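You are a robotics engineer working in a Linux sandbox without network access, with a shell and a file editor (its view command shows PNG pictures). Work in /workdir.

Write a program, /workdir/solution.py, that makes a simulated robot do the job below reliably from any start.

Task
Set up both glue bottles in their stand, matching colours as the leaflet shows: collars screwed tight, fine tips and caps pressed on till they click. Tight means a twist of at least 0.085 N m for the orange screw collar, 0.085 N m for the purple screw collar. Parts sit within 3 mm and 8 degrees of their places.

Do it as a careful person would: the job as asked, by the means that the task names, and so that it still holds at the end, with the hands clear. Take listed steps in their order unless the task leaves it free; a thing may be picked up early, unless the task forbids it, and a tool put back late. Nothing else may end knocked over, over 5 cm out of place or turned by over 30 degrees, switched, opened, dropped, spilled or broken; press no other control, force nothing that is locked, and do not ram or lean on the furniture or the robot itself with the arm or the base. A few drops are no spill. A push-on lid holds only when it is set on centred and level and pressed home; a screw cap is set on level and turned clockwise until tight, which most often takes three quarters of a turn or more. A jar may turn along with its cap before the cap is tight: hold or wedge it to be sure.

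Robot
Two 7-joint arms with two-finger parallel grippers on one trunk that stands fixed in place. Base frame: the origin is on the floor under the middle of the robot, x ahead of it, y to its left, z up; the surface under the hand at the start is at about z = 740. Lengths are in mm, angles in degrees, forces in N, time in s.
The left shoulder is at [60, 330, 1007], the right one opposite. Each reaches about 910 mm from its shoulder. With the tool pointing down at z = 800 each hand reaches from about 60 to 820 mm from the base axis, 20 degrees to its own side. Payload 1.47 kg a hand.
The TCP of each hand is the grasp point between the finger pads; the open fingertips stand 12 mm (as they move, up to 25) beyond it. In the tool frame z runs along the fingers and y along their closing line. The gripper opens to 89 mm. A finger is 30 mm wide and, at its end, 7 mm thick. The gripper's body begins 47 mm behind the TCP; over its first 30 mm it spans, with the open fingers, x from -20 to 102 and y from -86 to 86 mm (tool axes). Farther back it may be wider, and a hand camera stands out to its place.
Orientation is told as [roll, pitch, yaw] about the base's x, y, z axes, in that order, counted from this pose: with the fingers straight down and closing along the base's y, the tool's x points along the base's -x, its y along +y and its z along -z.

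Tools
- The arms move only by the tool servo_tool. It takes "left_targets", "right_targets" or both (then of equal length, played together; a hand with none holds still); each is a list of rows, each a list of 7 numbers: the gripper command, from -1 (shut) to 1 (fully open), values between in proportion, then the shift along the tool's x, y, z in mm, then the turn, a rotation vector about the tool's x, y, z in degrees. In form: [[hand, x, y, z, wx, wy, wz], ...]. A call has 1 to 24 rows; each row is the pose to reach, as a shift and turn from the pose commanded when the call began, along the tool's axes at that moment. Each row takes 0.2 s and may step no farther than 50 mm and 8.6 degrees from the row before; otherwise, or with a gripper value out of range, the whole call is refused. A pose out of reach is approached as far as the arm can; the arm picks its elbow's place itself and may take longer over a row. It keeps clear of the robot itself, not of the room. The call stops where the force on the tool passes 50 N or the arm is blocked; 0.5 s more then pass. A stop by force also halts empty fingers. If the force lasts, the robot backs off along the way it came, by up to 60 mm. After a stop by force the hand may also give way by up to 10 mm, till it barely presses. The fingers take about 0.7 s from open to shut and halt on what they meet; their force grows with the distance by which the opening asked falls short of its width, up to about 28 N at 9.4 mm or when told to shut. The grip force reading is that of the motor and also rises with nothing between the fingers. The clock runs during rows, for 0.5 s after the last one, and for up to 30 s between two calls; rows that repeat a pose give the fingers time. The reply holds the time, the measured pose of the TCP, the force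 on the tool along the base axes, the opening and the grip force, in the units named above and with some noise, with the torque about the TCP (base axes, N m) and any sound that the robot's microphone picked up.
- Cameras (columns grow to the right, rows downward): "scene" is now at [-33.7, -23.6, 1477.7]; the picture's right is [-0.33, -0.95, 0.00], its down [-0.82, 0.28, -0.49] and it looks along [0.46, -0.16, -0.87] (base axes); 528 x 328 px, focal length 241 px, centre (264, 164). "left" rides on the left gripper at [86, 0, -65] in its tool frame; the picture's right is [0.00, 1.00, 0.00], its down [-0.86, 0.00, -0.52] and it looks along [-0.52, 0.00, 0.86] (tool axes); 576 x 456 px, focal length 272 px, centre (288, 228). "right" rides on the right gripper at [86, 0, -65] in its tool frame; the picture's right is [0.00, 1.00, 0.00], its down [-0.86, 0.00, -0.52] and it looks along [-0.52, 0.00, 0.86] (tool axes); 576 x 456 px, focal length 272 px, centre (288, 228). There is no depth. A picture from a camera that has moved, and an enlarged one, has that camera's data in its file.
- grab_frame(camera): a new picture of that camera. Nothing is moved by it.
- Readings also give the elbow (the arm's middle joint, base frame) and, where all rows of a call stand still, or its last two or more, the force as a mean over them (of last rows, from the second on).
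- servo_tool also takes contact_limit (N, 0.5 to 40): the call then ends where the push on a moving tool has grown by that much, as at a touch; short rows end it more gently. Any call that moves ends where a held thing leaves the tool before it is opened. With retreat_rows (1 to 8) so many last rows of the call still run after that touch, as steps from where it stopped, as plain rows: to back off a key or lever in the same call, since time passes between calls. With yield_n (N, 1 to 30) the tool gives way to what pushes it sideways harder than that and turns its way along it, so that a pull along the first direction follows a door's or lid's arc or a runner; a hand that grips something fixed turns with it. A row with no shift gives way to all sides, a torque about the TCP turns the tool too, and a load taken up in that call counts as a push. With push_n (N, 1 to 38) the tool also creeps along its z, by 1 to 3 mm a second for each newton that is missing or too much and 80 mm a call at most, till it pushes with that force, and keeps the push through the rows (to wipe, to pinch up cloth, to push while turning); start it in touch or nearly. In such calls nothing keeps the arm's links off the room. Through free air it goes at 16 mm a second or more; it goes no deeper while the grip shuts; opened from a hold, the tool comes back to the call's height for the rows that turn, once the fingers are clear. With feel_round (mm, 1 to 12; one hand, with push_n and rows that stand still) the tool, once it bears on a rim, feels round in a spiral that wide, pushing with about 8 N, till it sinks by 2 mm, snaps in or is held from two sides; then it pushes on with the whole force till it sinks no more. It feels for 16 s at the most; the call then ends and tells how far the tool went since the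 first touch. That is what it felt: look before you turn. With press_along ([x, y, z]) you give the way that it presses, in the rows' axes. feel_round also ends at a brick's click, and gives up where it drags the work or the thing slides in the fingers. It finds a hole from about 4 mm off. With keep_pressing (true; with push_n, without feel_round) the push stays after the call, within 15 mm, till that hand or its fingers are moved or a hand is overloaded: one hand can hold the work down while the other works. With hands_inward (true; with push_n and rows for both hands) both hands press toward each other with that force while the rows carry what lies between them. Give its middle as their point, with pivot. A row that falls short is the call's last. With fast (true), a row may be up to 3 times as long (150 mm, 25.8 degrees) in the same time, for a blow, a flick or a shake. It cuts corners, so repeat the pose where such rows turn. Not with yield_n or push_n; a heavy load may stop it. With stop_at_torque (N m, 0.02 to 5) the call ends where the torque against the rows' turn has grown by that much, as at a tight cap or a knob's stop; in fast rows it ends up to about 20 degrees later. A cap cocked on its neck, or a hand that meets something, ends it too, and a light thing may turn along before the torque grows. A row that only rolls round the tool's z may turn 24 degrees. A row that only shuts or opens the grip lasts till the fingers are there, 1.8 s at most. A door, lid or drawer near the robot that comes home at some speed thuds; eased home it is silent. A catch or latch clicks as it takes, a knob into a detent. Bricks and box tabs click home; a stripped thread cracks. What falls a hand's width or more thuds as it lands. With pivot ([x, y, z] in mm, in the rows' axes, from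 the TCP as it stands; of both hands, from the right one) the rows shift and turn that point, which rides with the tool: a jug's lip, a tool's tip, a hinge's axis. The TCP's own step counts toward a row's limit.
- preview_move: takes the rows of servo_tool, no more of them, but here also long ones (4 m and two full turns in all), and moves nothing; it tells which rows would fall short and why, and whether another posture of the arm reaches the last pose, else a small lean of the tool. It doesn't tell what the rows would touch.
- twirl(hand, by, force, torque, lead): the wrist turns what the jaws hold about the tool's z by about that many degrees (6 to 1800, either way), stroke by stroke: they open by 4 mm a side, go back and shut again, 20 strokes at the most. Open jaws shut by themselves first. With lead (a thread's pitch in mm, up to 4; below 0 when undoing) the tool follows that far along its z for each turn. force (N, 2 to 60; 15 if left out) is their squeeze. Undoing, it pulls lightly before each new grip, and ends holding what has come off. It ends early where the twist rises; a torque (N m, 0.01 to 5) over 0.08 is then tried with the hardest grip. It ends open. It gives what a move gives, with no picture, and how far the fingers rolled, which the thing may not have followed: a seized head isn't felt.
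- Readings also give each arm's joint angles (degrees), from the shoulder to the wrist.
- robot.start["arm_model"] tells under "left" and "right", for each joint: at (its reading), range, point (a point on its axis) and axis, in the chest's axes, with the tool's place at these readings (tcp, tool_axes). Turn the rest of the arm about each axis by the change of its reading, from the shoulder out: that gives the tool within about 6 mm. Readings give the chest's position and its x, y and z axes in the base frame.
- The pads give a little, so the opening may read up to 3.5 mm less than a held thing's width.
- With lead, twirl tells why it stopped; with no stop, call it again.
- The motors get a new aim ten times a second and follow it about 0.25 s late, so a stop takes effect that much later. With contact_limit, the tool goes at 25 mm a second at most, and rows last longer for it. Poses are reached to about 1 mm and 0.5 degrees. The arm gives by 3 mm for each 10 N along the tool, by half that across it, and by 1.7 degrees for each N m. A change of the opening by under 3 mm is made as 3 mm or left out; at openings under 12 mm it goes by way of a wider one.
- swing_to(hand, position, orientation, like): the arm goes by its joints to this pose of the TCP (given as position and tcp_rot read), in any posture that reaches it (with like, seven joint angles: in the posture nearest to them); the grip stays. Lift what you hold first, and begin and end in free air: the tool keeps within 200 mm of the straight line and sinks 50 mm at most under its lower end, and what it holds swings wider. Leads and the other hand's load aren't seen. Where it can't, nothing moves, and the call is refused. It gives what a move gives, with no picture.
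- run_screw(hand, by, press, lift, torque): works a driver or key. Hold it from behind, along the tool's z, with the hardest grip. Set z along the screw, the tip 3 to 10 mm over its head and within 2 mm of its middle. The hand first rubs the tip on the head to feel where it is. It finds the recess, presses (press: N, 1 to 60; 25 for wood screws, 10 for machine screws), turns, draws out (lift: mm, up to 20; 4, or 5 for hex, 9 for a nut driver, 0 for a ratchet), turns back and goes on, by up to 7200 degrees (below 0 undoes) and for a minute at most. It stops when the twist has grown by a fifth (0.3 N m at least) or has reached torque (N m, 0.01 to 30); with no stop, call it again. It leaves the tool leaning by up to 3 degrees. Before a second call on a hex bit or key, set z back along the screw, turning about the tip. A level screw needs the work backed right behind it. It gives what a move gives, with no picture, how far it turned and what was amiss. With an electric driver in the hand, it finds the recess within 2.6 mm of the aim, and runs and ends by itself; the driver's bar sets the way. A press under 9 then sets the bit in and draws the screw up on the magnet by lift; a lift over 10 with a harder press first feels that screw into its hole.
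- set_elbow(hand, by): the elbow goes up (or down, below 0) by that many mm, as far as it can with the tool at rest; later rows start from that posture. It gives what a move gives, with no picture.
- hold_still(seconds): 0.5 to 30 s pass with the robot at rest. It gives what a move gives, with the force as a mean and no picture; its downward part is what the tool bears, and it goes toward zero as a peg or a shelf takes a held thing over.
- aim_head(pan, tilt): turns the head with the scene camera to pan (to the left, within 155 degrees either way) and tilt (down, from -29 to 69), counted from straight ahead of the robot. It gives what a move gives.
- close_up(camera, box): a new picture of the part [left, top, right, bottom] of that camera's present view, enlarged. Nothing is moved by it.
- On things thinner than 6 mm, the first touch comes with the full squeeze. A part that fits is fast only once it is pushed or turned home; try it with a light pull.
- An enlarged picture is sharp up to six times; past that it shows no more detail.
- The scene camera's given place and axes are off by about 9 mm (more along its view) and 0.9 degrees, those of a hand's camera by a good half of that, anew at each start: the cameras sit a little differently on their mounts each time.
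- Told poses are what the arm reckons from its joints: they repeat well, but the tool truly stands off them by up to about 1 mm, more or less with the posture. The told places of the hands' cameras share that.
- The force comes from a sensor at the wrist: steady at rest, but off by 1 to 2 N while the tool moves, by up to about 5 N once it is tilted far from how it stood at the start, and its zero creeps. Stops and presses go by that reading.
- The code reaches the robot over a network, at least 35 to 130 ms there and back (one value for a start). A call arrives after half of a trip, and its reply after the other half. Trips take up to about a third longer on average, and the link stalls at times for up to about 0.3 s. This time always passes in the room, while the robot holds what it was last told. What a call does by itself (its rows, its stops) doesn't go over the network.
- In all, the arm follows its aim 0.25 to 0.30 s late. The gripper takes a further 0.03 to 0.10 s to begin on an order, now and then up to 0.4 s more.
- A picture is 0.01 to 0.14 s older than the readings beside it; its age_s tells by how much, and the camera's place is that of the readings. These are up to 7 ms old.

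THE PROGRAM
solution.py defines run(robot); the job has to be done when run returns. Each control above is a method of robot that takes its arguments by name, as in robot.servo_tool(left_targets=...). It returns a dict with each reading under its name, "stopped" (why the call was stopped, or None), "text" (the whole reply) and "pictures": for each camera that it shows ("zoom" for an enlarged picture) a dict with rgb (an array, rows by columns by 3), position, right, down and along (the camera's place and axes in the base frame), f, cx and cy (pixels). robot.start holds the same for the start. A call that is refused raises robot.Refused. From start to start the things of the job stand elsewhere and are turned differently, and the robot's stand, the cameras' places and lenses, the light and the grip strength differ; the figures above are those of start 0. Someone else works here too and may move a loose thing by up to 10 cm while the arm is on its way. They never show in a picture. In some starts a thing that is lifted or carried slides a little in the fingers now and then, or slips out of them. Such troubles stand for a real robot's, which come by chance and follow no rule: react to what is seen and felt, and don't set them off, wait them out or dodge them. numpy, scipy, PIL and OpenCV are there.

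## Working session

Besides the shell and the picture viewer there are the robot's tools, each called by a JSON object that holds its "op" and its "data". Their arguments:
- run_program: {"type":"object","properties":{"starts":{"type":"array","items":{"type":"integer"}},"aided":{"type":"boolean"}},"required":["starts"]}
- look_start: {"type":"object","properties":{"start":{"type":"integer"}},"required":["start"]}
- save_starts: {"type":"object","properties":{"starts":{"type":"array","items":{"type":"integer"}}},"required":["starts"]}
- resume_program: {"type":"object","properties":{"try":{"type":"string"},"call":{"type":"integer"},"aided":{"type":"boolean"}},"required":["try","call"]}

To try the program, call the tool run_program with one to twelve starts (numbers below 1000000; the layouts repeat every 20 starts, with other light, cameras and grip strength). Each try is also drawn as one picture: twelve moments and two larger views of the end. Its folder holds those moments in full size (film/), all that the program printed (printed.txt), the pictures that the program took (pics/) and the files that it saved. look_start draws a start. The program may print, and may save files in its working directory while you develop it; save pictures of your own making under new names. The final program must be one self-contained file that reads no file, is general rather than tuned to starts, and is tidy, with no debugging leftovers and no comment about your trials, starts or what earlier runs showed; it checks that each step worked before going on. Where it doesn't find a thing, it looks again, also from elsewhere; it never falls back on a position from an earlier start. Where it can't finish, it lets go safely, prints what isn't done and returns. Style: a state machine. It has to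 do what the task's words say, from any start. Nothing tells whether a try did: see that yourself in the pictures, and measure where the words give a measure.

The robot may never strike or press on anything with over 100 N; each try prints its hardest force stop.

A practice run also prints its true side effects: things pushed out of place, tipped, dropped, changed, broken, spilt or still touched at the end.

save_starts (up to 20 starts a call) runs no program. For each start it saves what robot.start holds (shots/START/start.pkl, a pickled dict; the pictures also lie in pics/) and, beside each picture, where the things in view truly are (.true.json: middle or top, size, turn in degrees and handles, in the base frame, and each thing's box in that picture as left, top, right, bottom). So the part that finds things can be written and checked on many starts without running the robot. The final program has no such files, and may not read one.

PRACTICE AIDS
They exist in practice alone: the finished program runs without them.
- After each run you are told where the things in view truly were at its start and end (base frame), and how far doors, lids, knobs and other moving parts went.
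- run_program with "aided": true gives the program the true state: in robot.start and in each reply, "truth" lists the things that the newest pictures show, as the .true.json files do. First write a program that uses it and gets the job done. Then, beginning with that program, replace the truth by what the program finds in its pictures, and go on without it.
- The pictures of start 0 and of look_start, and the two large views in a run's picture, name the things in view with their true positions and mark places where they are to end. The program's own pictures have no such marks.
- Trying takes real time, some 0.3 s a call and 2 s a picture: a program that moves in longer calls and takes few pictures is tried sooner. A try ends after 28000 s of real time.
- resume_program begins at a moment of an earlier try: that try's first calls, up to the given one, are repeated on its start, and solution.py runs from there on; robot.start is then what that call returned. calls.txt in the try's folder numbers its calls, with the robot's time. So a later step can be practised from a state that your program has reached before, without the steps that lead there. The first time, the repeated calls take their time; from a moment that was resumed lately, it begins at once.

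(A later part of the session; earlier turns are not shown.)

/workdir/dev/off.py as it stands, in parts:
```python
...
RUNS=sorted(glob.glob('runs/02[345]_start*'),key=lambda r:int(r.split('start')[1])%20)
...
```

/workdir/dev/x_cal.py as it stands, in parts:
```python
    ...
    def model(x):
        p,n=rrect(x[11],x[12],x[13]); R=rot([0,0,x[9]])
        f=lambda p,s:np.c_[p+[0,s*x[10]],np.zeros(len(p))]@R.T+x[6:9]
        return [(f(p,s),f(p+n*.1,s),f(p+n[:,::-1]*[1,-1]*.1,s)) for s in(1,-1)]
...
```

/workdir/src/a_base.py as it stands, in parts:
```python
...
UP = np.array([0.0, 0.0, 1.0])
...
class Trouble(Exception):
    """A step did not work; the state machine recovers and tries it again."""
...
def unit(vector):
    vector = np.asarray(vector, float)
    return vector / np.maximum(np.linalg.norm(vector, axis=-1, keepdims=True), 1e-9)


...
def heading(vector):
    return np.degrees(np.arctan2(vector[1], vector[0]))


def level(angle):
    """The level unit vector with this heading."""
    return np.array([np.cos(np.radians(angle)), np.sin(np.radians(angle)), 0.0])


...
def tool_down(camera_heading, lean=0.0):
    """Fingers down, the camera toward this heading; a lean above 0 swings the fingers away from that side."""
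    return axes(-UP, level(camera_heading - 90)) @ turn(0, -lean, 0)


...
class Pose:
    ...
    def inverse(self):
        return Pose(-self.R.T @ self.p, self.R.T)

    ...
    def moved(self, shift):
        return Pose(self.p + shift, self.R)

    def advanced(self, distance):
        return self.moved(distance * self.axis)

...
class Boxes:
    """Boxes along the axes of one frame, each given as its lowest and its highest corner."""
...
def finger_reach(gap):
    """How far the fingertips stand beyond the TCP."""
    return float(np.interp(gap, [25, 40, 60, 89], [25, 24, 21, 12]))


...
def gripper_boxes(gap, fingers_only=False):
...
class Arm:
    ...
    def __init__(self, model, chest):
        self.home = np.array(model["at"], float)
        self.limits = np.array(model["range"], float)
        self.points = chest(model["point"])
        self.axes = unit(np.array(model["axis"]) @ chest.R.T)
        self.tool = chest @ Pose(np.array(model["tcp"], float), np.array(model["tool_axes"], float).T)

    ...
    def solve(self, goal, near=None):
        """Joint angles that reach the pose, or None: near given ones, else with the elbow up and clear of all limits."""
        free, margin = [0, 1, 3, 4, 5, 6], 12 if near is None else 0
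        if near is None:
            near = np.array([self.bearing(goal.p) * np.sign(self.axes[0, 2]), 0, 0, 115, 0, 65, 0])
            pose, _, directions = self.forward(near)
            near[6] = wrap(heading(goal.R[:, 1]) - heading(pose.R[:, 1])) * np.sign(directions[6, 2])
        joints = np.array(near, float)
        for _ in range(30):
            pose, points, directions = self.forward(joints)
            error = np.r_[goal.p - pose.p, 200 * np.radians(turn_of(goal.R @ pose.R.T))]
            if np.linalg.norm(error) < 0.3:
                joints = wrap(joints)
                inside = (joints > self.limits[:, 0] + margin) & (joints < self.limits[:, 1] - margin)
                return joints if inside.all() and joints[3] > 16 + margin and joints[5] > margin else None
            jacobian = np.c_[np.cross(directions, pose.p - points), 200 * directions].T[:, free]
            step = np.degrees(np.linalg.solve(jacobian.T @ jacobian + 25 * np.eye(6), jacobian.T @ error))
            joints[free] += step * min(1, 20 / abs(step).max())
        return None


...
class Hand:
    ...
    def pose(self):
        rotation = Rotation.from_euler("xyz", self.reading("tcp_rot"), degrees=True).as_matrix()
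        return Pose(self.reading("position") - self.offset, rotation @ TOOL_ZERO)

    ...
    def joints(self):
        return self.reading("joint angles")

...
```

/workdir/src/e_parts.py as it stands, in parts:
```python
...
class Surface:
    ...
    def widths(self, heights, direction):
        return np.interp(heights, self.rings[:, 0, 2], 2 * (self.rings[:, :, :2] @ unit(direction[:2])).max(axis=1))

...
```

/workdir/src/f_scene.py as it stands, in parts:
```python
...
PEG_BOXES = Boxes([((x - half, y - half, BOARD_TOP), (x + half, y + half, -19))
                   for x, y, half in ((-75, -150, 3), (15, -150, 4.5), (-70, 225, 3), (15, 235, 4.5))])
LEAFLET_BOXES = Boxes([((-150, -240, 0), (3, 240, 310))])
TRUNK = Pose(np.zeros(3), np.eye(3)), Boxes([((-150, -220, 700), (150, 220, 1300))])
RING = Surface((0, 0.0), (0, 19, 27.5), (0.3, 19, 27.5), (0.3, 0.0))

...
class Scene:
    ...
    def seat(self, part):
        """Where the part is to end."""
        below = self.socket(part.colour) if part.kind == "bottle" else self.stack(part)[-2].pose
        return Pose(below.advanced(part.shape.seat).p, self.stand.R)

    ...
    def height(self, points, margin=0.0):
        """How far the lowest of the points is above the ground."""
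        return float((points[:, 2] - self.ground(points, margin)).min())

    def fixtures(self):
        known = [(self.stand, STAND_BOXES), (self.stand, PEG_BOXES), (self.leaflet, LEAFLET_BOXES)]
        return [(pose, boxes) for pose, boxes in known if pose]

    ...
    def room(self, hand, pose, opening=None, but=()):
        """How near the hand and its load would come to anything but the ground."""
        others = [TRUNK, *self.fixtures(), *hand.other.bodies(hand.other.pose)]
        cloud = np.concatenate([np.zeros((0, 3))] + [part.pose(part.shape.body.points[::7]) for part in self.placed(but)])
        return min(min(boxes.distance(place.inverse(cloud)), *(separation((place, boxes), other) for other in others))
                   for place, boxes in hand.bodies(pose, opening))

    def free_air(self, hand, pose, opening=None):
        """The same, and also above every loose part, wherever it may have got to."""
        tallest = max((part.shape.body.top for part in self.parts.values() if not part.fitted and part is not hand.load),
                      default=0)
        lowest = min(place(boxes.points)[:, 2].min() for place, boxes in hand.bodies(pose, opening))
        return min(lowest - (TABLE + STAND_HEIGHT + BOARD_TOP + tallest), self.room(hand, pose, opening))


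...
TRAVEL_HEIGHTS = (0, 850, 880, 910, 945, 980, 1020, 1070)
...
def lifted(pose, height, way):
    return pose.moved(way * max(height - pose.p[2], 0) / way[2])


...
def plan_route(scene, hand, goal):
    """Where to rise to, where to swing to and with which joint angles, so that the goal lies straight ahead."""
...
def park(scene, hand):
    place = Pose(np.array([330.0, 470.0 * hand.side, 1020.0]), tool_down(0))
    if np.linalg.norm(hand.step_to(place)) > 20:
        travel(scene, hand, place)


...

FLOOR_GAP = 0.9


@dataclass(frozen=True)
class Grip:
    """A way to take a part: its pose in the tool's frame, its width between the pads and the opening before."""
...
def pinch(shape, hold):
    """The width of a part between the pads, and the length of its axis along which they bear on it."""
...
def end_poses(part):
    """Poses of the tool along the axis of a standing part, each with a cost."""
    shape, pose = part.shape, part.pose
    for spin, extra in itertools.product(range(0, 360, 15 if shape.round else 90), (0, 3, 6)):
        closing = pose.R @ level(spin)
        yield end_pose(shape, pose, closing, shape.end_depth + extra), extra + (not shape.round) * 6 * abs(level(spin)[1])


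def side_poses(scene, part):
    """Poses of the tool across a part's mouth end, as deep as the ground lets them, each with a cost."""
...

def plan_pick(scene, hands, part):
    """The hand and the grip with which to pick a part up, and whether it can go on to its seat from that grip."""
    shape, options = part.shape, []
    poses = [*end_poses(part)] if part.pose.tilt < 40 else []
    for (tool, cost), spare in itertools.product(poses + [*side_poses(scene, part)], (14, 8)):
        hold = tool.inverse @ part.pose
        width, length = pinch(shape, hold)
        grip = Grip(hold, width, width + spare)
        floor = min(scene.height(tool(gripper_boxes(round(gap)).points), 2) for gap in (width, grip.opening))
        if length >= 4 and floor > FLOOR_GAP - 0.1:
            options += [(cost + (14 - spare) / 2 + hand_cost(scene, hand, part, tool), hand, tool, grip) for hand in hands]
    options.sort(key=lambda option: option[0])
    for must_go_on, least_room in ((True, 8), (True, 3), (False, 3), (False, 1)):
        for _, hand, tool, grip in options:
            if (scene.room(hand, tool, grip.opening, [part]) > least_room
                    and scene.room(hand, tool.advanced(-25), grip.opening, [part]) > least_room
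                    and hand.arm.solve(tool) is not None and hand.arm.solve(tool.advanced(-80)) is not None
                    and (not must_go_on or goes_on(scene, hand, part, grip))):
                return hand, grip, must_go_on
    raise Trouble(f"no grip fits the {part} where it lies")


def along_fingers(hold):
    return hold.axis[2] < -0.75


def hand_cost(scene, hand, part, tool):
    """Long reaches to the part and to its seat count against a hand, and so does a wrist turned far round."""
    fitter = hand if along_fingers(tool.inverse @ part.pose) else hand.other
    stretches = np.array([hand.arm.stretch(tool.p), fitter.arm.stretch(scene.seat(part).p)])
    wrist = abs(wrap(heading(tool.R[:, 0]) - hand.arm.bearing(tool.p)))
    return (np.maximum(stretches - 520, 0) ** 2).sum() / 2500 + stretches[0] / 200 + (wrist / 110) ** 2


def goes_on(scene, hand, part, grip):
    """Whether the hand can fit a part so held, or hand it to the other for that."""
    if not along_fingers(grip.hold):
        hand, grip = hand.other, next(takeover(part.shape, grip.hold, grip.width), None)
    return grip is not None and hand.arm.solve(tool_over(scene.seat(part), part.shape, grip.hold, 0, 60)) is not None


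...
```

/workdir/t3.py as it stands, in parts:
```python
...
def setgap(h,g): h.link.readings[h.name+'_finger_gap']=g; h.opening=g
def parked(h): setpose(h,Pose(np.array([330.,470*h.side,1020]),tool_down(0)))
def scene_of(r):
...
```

View /workdir/runs/025_start39/film.png

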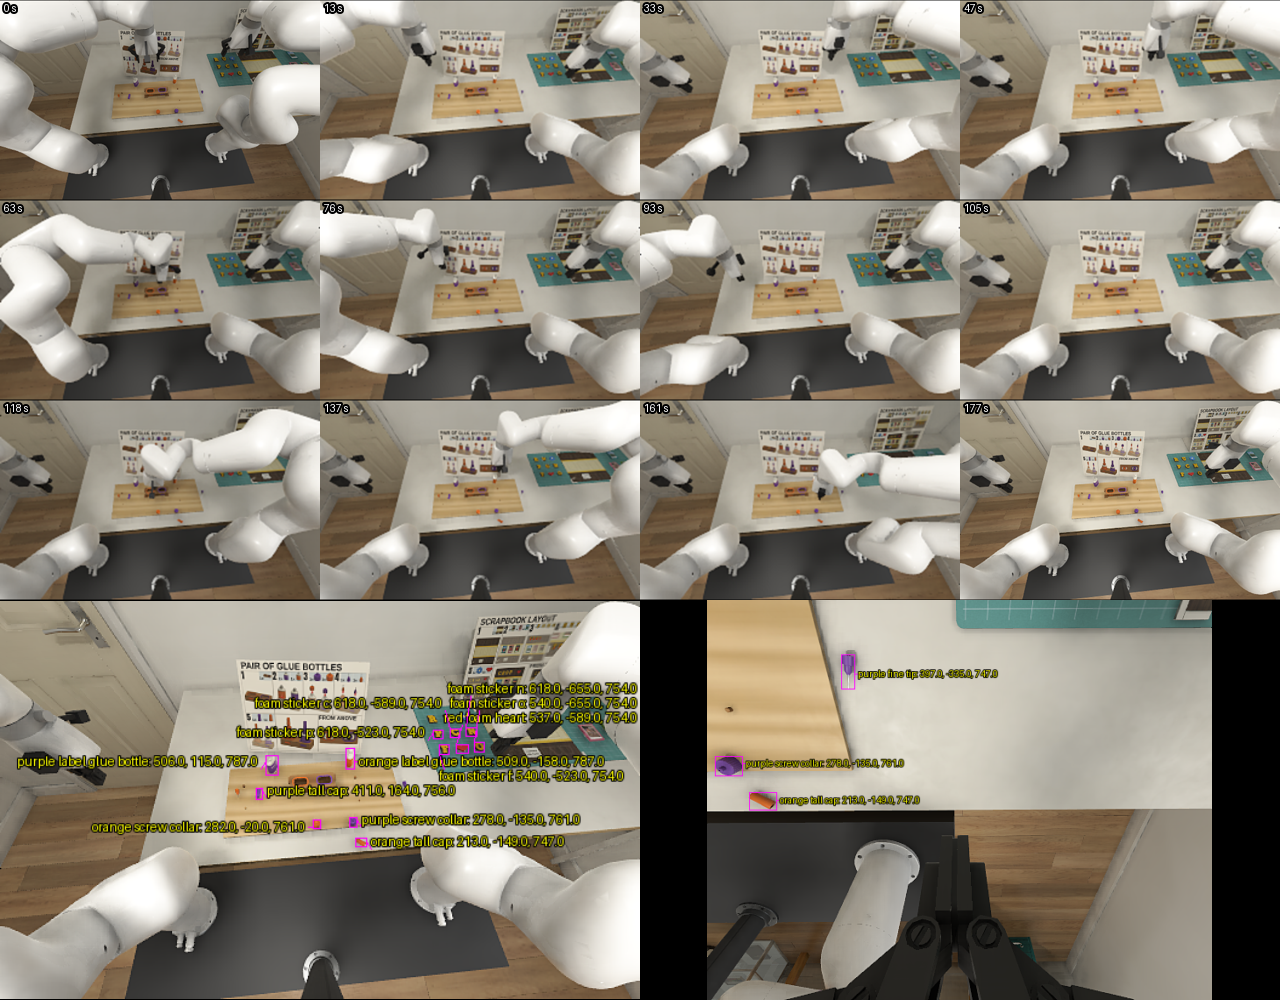

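```bash
cd /workdir && python - <<'E'
import cv2,glob,numpy as np
rs=sorted(glob.glob('runs/02[45]_start*'),key=lambda r:int(r.split('start')[1])%20)
ims=[]
for r in rs:
    im=cv2.imread(sorted(glob.glob(r+'/film/*'))[-1]); im=cv2.resize(im,(480,300)); cv2.putText(im,r[-7:],(5,20),0,.6,(0,200,0),2); ims.append(im)
cv2.imwrite('v/a.png',np.vstack([np.hstack(ims[i:i+4]) for i in range(0,20,4)]))
E
grep -n "park\|PARK" dev/collect1.py
```

```text
21:    park=lambda h:go(h,Pose(np.array([330,470.*h.side,1020]),tool_down(0)))
24:        for h in sorted(H.values(),key=lambda h:-h.side*h.pose.p[1]): park(h)
28:            park(h)
44:            park(h)
```

View /workdir/v/a.png

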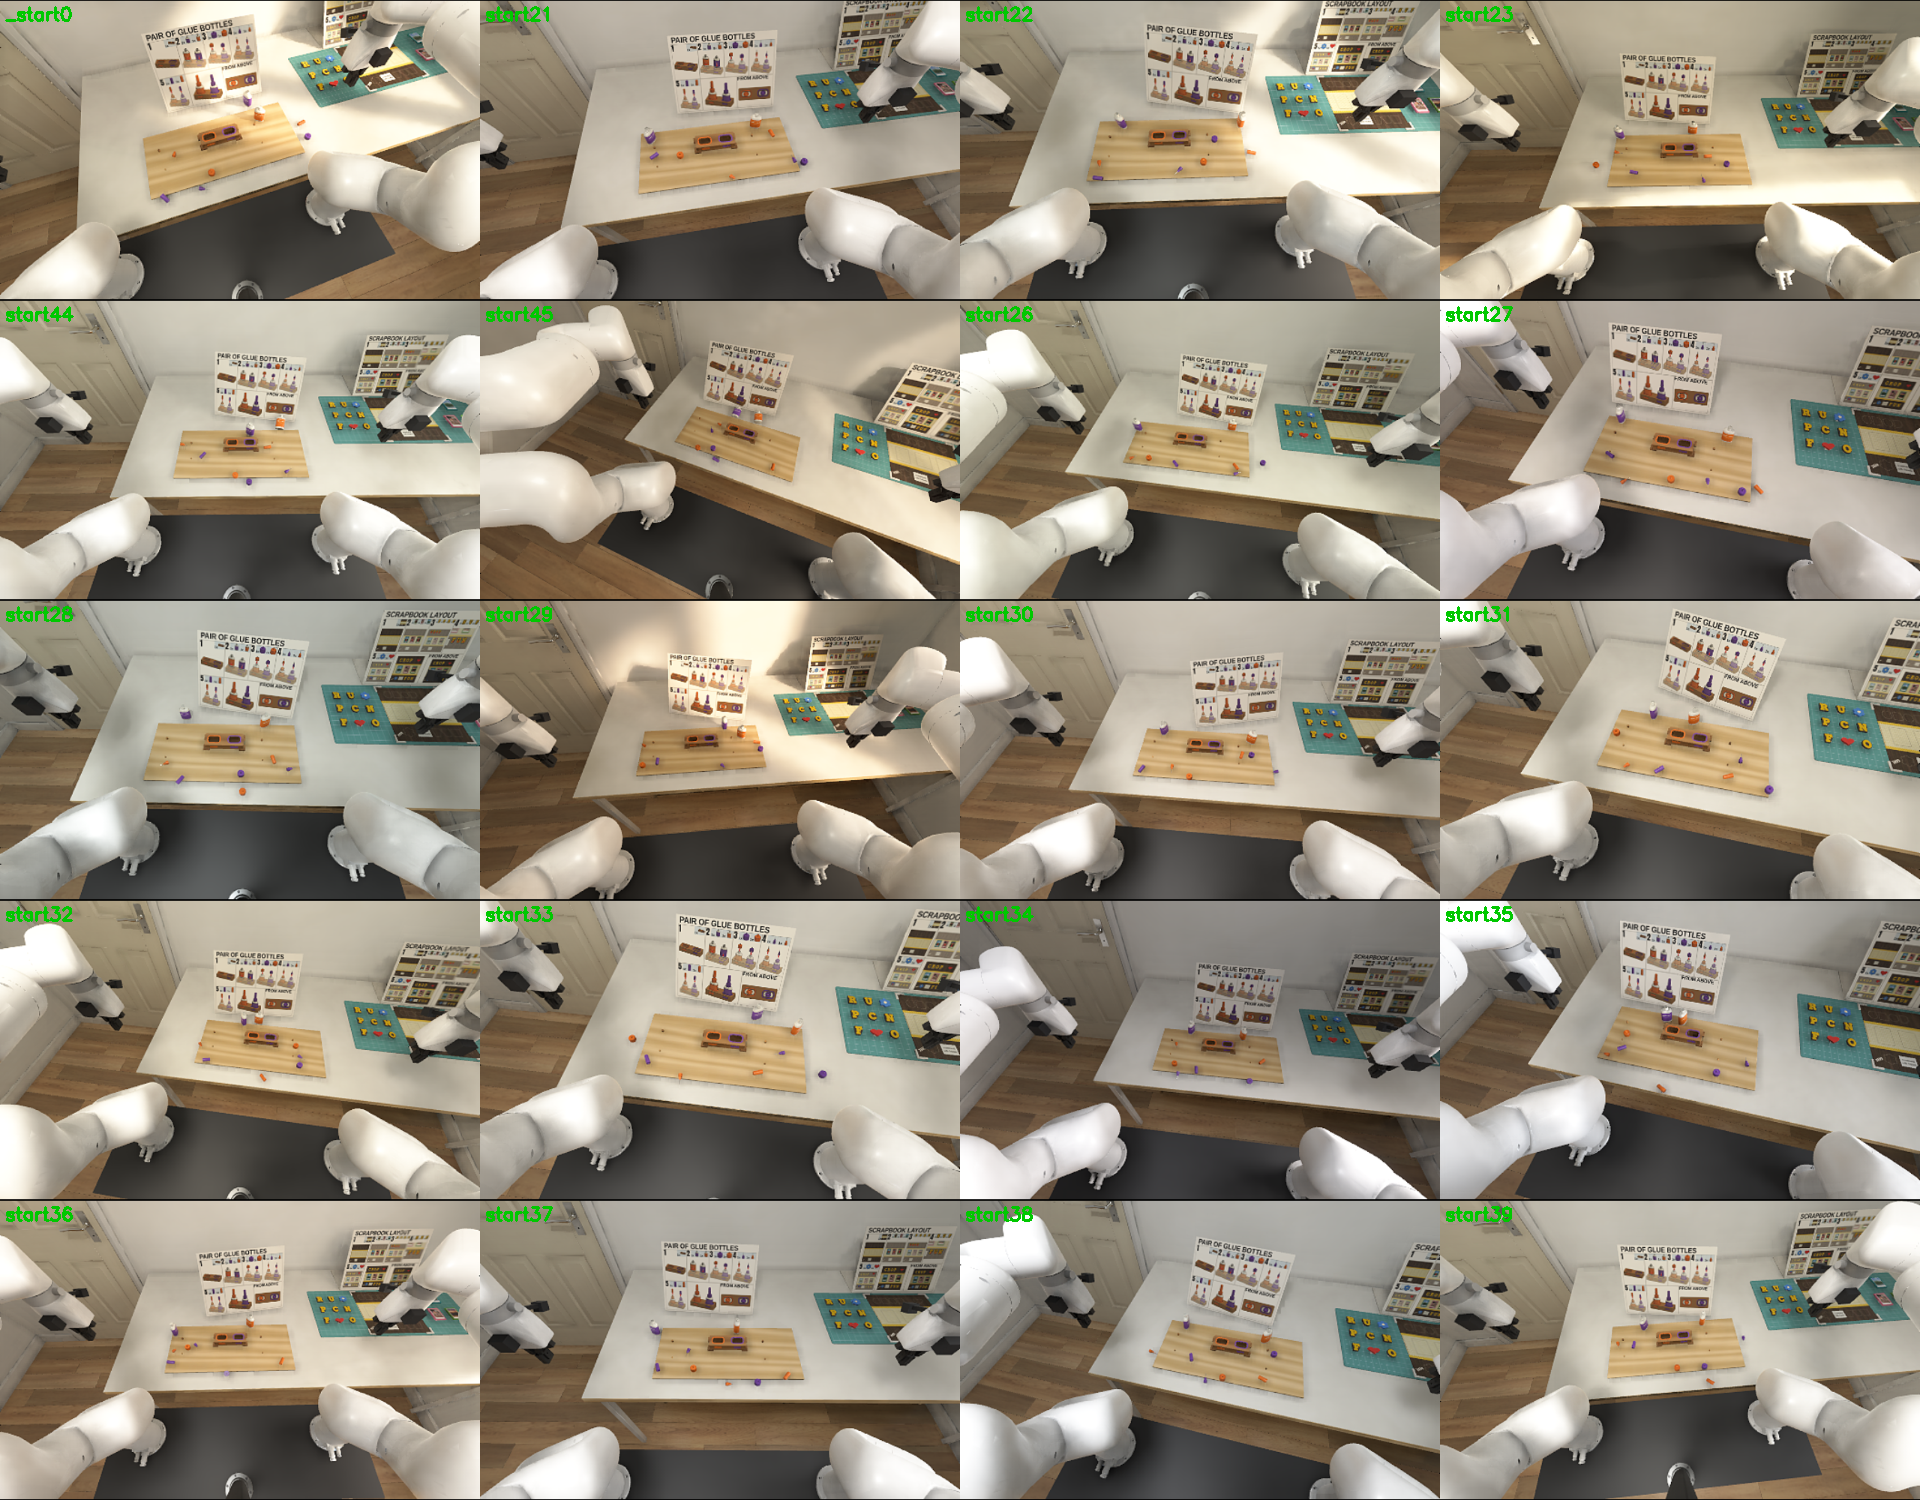

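```bash
cd /workdir && python - <<'E'
import re
def sub(f,a,b):
    s=open(f).read(); assert s.count(a)==1,(f,a,s.count(a)); open(f,'w').write(s.replace(a,b))
sub('src/a_base.py','''        free, margin = [0, 1, 3, 4, 5, 6], 12 if near is None else 0
''','''        free, margins = [0, 1, 3, 4, 5, 6], np.array([12, 12, 12, 6, 12, 12, 12]) * (near is None)
''')
sub('src/a_base.py','''                inside = (joints > self.limits[:, 0] + margin) & (joints < self.limits[:, 1] - margin)
                return joints if inside.all() and joints[3] > 16 + margin and joints[5] > margin else None
''','''                inside = (joints > self.limits[:, 0] + margins) & (joints < self.limits[:, 1] - margins)
                return joints if inside.all() else None
''')
sub('src/a_base.py','''        self.limits = np.array(model["range"], float)
''','''        self.limits = np.array(model["range"], float)
        self.limits[[3, 5], 0] = 20, 0      # elbow and wrist stay bent the same way
''')
sub('src/f_scene.py','''TRUNK = Pose(np.zeros(3), np.eye(3)), Boxes([((-150, -220, 700), (150, 220, 1300))])
''','''BACKGROUND_BOXES = Boxes([((340, -900, -40), (400, 500, 330))])
MAST_AND_SHOULDERS = Pose(np.zeros(3), np.eye(3)), Boxes([
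    ((-70, -45, 700), (45, 45, 1500)), ((-20, 250, 700), (140, 410, 1100)), ((-20, -410, 700), (140, -250, 1100))])
''')
sub('src/f_scene.py','''        others = [TRUNK, *self.fixtures()''','''        others = [MAST_AND_SHOULDERS, *self.fixtures()''')
sub('src/f_scene.py','''(self.stand, PEG_BOXES), (self.leaflet, LEAFLET_BOXES)]''','''(self.stand, PEG_BOXES), (self.stand, BACKGROUND_BOXES),
                 (self.leaflet, LEAFLET_BOXES)]''')
sub('src/f_scene.py','np.array([330.0, 470.0 * hand.side, 1020.0])','np.array([290.0, 560.0 * hand.side, 1020.0])')
sub('t3.py','np.array([330.,470*h.side,1020])','np.array([290.,560*h.side,1020])')
E
cat > t5.py <<'E'
__name__='x'
exec(open('t3.py').read())
for tag,key in (('_start5',('orange','bottle')),('start28',('orange','collar'))):
    r=[r for r in RUNS if r.endswith(tag)][0]; sc,hands=scene_of(r)
    for p in sc.parts.values():
        if (p.colour,p.kind)==key: break
        p.pose=sc.seat(p); p.fitted=True
    for h in hands: parked(h); setgap(h,89)
    h,g,go=plan_pick(sc,hands,p); tool=p.pose@g.hold.inverse; setgap(h,g.opening)
    print(tag,h.name,tool.p,heading(tool.R[:,0]),'leaflet',sc.leaflet.p,sc.leaflet.axis)
    goal=tool.advanced(-50)
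    for ht in TRAVEL_HEIGHTS:
        e=lifted(goal,ht,UP); print(ht,sc.free_air(h,e),sc.room(h,e),h.arm.solve(e))
    try: print(plan_route(sc,h,goal))
    except Trouble as t: print(t)
E
python t5.py
```

```text
_start5 right [650.85  70.37 764.45] -166.64421270907218 leaflet [705.28 203.95 740.  ] [0.5  0.04 0.86]
0 -32.99540593672839 32.20047160985659 [  34.12   64.53    0.     42.23    0.     73.24 -159.21]
850 2.5499999999999545 40.0 [  34.12   63.94    0.     37.5     0.     78.56 -159.21]
880 32.549999999999955 40.0 [  34.12   66.79    0.     27.4     0.     85.8  -159.21]
910 40.0 40.0 None
945 40.0 40.0 None
980 40.0 40.0 None
1020 40.0 40.0 None
1070 40.0 40.0 None
(Pose(p=array([ 290., -560., 1020.]), R=array([[ 1., -0.,  0.],
       [-0., -1.,  0.],
       [ 0.,  0., -1.]])), Pose(p=array([650.85,  70.37, 880.  ]), R=array([[-0.97, -0.23,  0.  ],
       [-0.23,  0.97,  0.  ],
       [ 0.  , -0.  , -1.  ]])), array([  34.12,   66.79,    0.  ,   27.4 ,    0.  ,   85.8 , -159.21]))
start28 left [229.   5. 768.] -61.00000000000001 leaflet [590.28   4.26 740.  ] [ 0.49 -0.07  0.87]
0 7.93333333333328 34.429840075073905 [ 62.57  -3.91   0.   149.36   0.    34.55   1.53]
850 39.93333333333328 40.0 [ 62.57  -8.73   0.   147.78   0.    40.95   1.53]
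880 40.0 40.0 [ 62.57 -12.56   0.   145.7    0.    46.86   1.53]
910 40.0 40.0 [ 62.57 -15.69   0.   143.1    0.    52.59   1.54]
945 40.0 40.0 [ 62.57 -18.49   0.   139.45  -0.    59.04   1.54]
980 40.0 40.0 [ 62.57 -20.42   0.   135.19  -0.    65.23   1.54]
1020 40.0 40.0 [ 62.57 -21.64   0.   129.61  -0.    72.03   1.54]
1070 40.0 40.0 [ 62.57 -21.83   0.   121.61  -0.    80.23   1.54]
(Pose(p=array([ 290.,  560., 1020.]), R=array([[ 1., -0.,  0.],
       [-0., -1.,  0.],
       [ 0.,  0., -1.]])), Pose(p=array([229.,   5., 850.]), R=array([[ 0.48, -0.87,  0.  ],
       [-0.87, -0.48,  0.  ],
       [ 0.  ,  0.  , -1.  ]])), array([ 62.57,  -8.73,   0.  , 147.78,   0.  ,  40.95,   1.53]))
```

```bash
cd /workdir && python - <<'E'
import re
def sub(f,a,b):
    s=open(f).read(); assert s.count(a)==1,(f,a,s.count(a)); open(f,'w').write(s.replace(a,b))
s=open('src/f_scene.py').read()
a=s.index('def plan_pick('); b=s.index('def along_fingers(')
s=s[:a]+'''def plan_pick(scene, hands, part, onward=True):
    """The hand and the grip with which to take a part, or None; onward: so that it can go on to its seat."""
    shape, options = part.shape, []
    poses = [*end_poses(part)] if part.pose.tilt < 40 else []
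    for (tool, cost), spare in itertools.product(poses + [*side_poses(scene, part)], (14, 8)):
        hold = tool.inverse @ part.pose
        width, length = pinch(shape, hold)
        grip = Grip(hold, width, width + spare)
        floor = min(scene.height(tool(gripper_boxes(round(gap)).points), 2) for gap in (width, grip.opening))
        if length >= 4 and floor > FLOOR_GAP - 0.1:
            options += [(cost + (14 - spare) / 2 + hand_cost(scene, hand, part, tool), hand, grip) for hand in hands]
    options.sort(key=lambda option: option[0])
    for least_room, (_, hand, grip) in itertools.product((8, 3), options):
        if accessible(scene, hand, part, grip, least_room) and (not onward or goes_on(scene, hand, part, grip)):
            return hand, grip
    return None


def accessible(scene, hand, part, grip, least_room):
    tool = part.pose @ grip.hold.inverse
    return (all(scene.room(hand, tool.advanced(-back), grip.opening, [part]) > least_room for back in (0, 25))
            and all(hand.arm.solve(tool.advanced(-back)) is not None for back in (0, 110)))


def plan_rake(scene, hands, part):
    """For a part that lies too near a peg or the board's edge: a hand, a loose grip over that, and a way to draw it."""
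    shape, pose = part.shape, part.pose
    width, points = shape.body.widths(shape.side_edge, level(heading(pose.axis) + 90) @ pose.R), pose(shape.body.points)
    over = np.r_[pose.advanced(shape.side_edge).p[:2], points[:, 2].min() + LEDGE + FLOOR_GAP + finger_reach(width + 10)]
    grips = [Grip(Pose(over, tool_down(heading(pose.axis) + angle)).inverse @ pose, width, width + 10) for angle in (0, 180)]
    for distance, side in itertools.product((9, 16), (90, -90)):
        way = level(heading(pose.axis) + side)
        swept = np.concatenate([points + step * way for step in np.arange(4, distance + 4, 3)])
        part.pose = pose.moved(distance * way)
        freed = plan_pick(scene, hands, part)
        part.pose = pose
        if freed and scene.height(swept) > -1 and PEG_BOXES.distance(scene.stand.inverse(swept)) > 0:
            for hand, grip in itertools.product((freed[0], freed[0].other), grips):
                if accessible(scene, hand, part, grip, FLOOR_GAP / 3):
                    return hand, grip, (distance + 7) * way
    return None


'''+s[b:]
s=s.replace('''FLOOR_GAP = 0.9
''','''FLOOR_GAP = 0.9
LEDGE = 9.0     # the height of the board over the table, and of the pegs over the board
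''')
open('src/f_scene.py','w').write(s)
E
python - <<'E'
s=open('/workdir/t3.py').read()
s=s.replace('''            h,g,go=plan_pick(sc,hands,p); tool''','''            ch=plan_pick(sc,hands,p); go=True
            if not ch:
                rk=plan_rake(sc,hands,p)
                if rk:
                    s+=' | ##RAKE %s %s'%(rk[0].name[0],rk[2]); p.pose=p.pose.moved(rk[2]-5*unit(rk[2])); ch=plan_pick(sc,hands,p)
            if not ch: ch=plan_pick(sc,hands,p,False); go=False
            if not ch: raise Trouble('no grip')
            h,g=ch; tool''')
open('/workdir/t3.py','w').write(s)
E
time python t3.py 2>&1 | cut -c1-330
```

```text
_start0  | obo r ln0 r27 L18 | pbo r ln0 r16 L18 | oco r ln0 r27 L10 | pco r ln1 r38 L10 | oti r ln0 r24 L8 | ##RAKE l [-14.43   6.92   0.  ] | pti l ln25 r40 L6 | oca r ln0 r40 L9 | pca l ln12 r40 L8 1s
start21  | obo r ln0 r33 L18 | pbo l ln0 r29 L18 | oco l ln1 r21 L10 | pco r ln1 r11 L10 | oti r ln0 r40 L8 | pti r ln0 r40 L8 a | oca r ln0 r40 L9 | pca l ln12 r8 L9 1s
start22  | obo r ln0 r15 L18 | pbo l ln0 r40 L18 | oco l ln1 r14 L10 | pco r ln0 r15 L10 | oti r ln12 r8 L8 | pti l ln0 r40 L8 | oca r ln25 r40 L6 | pca r ln0 r40 L9 2s
start23  | obo r ln0 r29 L18 | pbo l ln0 r40 L18 | oco l ln0 r40 L10 | pco r ln1 r11 L10 | oti l ln0 r31 L8 | pti l ln0 r40 L8 | oca r ln0 r7 L17 | pca l ln0 r8 L11 2s
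start44  | obo r ln0 r28 L28 | pbo r ln0 r15 L18 | oco l ln1 r20 L10 | pco r ln1 r40 L10 | oti l ln0 r28 L8 | pti r ln0 r40 L8 | ##RAKE r [-15.72  -2.98   0.  ] | oca r ln12 r8 L9 | pca l ln0 r8 L9 a 2s
_start4  | obo r ln0 r29 L26 | pbo r ln0 r14 L18 | oco l ln1 r20 L10 | pco r ln1 r40 L10 | oti l ln0 r28 L8 | pti r ln0 r40 L8 | ##RAKE r [-15.7   -3.09   0.  ] | oca r ln12 r8 L9 | pca l ln0 r8 L9 a 2s
_start5  | obo r ln0 r40 L28 | pbo l ln12 r22 L32 a | oco l ln1 r27 L10 | pco l ln1 r16 L10 | oti l ln0 r8 L10 a | pti l ln0 r22 L8 | oca r ln0 r40 L9 | ##RAKE r [-15.65   3.32   0.  ] | pca r ln0 r40 L9 1s
start45  | obo r ln0 r40 L28 | !!orange bottle the right hand finds no clear way | pbo l ln12 r24 L32 a | oco l ln0 r28 L10 | pco l ln0 r15 L10 | oti l ln0 r8 L10 a | pti l ln0 r22 L8 | oca r ln0 r40 L9 | ##RAKE r [-15.64   3.36   0.  ] | pca r ln0 r40 L9 1s
start26  | obo l ln0 r20 L18 | pbo l ln0 r40 L18 | oco l ln0 r25 L10 | pco r ln0 r40 L10 | oti l ln0 r40 L8 | pti r ln0 r11 L8 | oca r ln0 r40 L9 a | pca l ln0 r40 L9 1s
start27  | obo l ln0 r40 L18 | pbo l ln0 r40 L18 | oco l ln1 r40 L10 | pco r ln0 r20 L10 | ##RAKE r [-14.62  -6.51   0.  ] | oti r ln0 r35 L6 | pti r ln0 r8 L8 | ##RAKE l [ 11.8  -10.81   0.  ] | oca l ln25 r39 L7 | pca l ln0 r17 L9 2s
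start28  | obo r ln0 r34 L18 | pbo l ln0 r38 L18 | oco l ln0 r17 L10 | pco l ln1 r40 L10 | oti l ln0 r3 L8 | pti r ln0 r14 L8 | oca r ln0 r8 L9 | pca l ln12 r40 L8 a 1s
start29  | obo r ln0 r33 L18 | pbo r ln0 r23 L18 | oco l ln1 r23 L10 | pco r ln1 r21 L10 | oti l ln0 r9 L8 | pti r ln0 r23 L8 | oca r ln0 r40 L9 | pca r ln25 r4 L6 2s
start30  | obo r ln0 r40 L18 | pbo l ln0 r28 L18 | oco l ln1 r40 L10 | pco r ln1 r10 L10 | oti l ln0 r40 L8 | pti r ln0 r40 L8 | oca r ln0 r10 L17 | pca l ln0 r33 L9 1s
start31  | obo l ln0 r30 L18 | pbo l ln0 r40 L18 | oco l ln1 r17 L10 | pco r ln1 r40 L10 | oti l ln0 r40 L8 | pti r ln0 r10 L8 | oca r ln0 r11 L9 | pca l ln0 r33 L9 1s
start32  | obo l ln0 r23 L18 | pbo l ln0 r19 L18 | oco r ln1 r22 L10 | pco r ln0 r8 L10 | oti l ln0 r40 L8 | ##RAKE r [13.09 -9.2   0.  ] | pti r ln0 r3 L8 | oca l ln0 r40 L9 | pca l ln0 r40 L9 2s
start33  | obo r ln0 r40 L18 | pbo r ln0 r23 L18 | oco l ln1 r40 L10 | pco r ln0 r40 L10 | oti l ln0 r40 L8 | pti r ln0 r40 L8 | oca r ln0 r8 L17 | pca l ln0 r35 L9 1s
start34  | obo r ln0 r29 L18 | pbo l ln0 r31 L18 | oco l ln1 r11 L10 | pco l ln23 r40 L10 | oti l ln25 r5 L6 | pti l ln12 r40 L6 | oca r ln0 r40 L9 | pca l ln0 r40 L9 1s
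start35  | obo l ln0 r10 L18 | pbo l ln0 r11 L18 | oco l ln1 r8 L10 | pco l ln0 r24 L10 | oti l ln0 r9 L10 | pti r ln0 r40 L8 | oca r ln0 r40 L9 a | pca l ln0 r22 L9 1s
start36  | obo r ln0 r34 L18 | pbo l ln0 r33 L18 | oco l ln1 r12 L10 | pco l ln22 r40 L10 | oti l ln0 r15 L8 | pti l ln0 r40 L8 | oca r ln0 r40 L9 | pca l ln0 r40 L9 1s
start37  | obo r ln0 r35 L18 | pbo l ln0 r40 L18 | oco l ln1 r35 L10 | pco r ln1 r40 L4 | oti r ln12 r40 L6 | pti l ln0 r33 L8 | oca r ln0 r40 L9 | pca l ln0 r40 L9 1s
start38  | obo r ln0 r32 L18 | pbo l ln0 r40 L18 | oco l ln1 r35 L10 | pco r ln1 r9 L10 | oti l ln0 r40 L8 | pti l ln0 r40 L8 | oca r ln0 r26 L9 | pca l ln0 r40 L9 1s
start39  | obo r ln0 r40 L18 | pbo l ln0 r37 L18 | oco r ln0 r40 L10 | pco r ln1 r25 L10 | ##RAKE r [-3.67 15.57  0.  ] | oti l ln12 r8 L8 | pti r ln0 r40 L8 | oca l ln0 r40 L9 a | pca l ln0 r17 L9 2s
real	0m36.335s
user	0m35.366s
sys	0m1.092s
```

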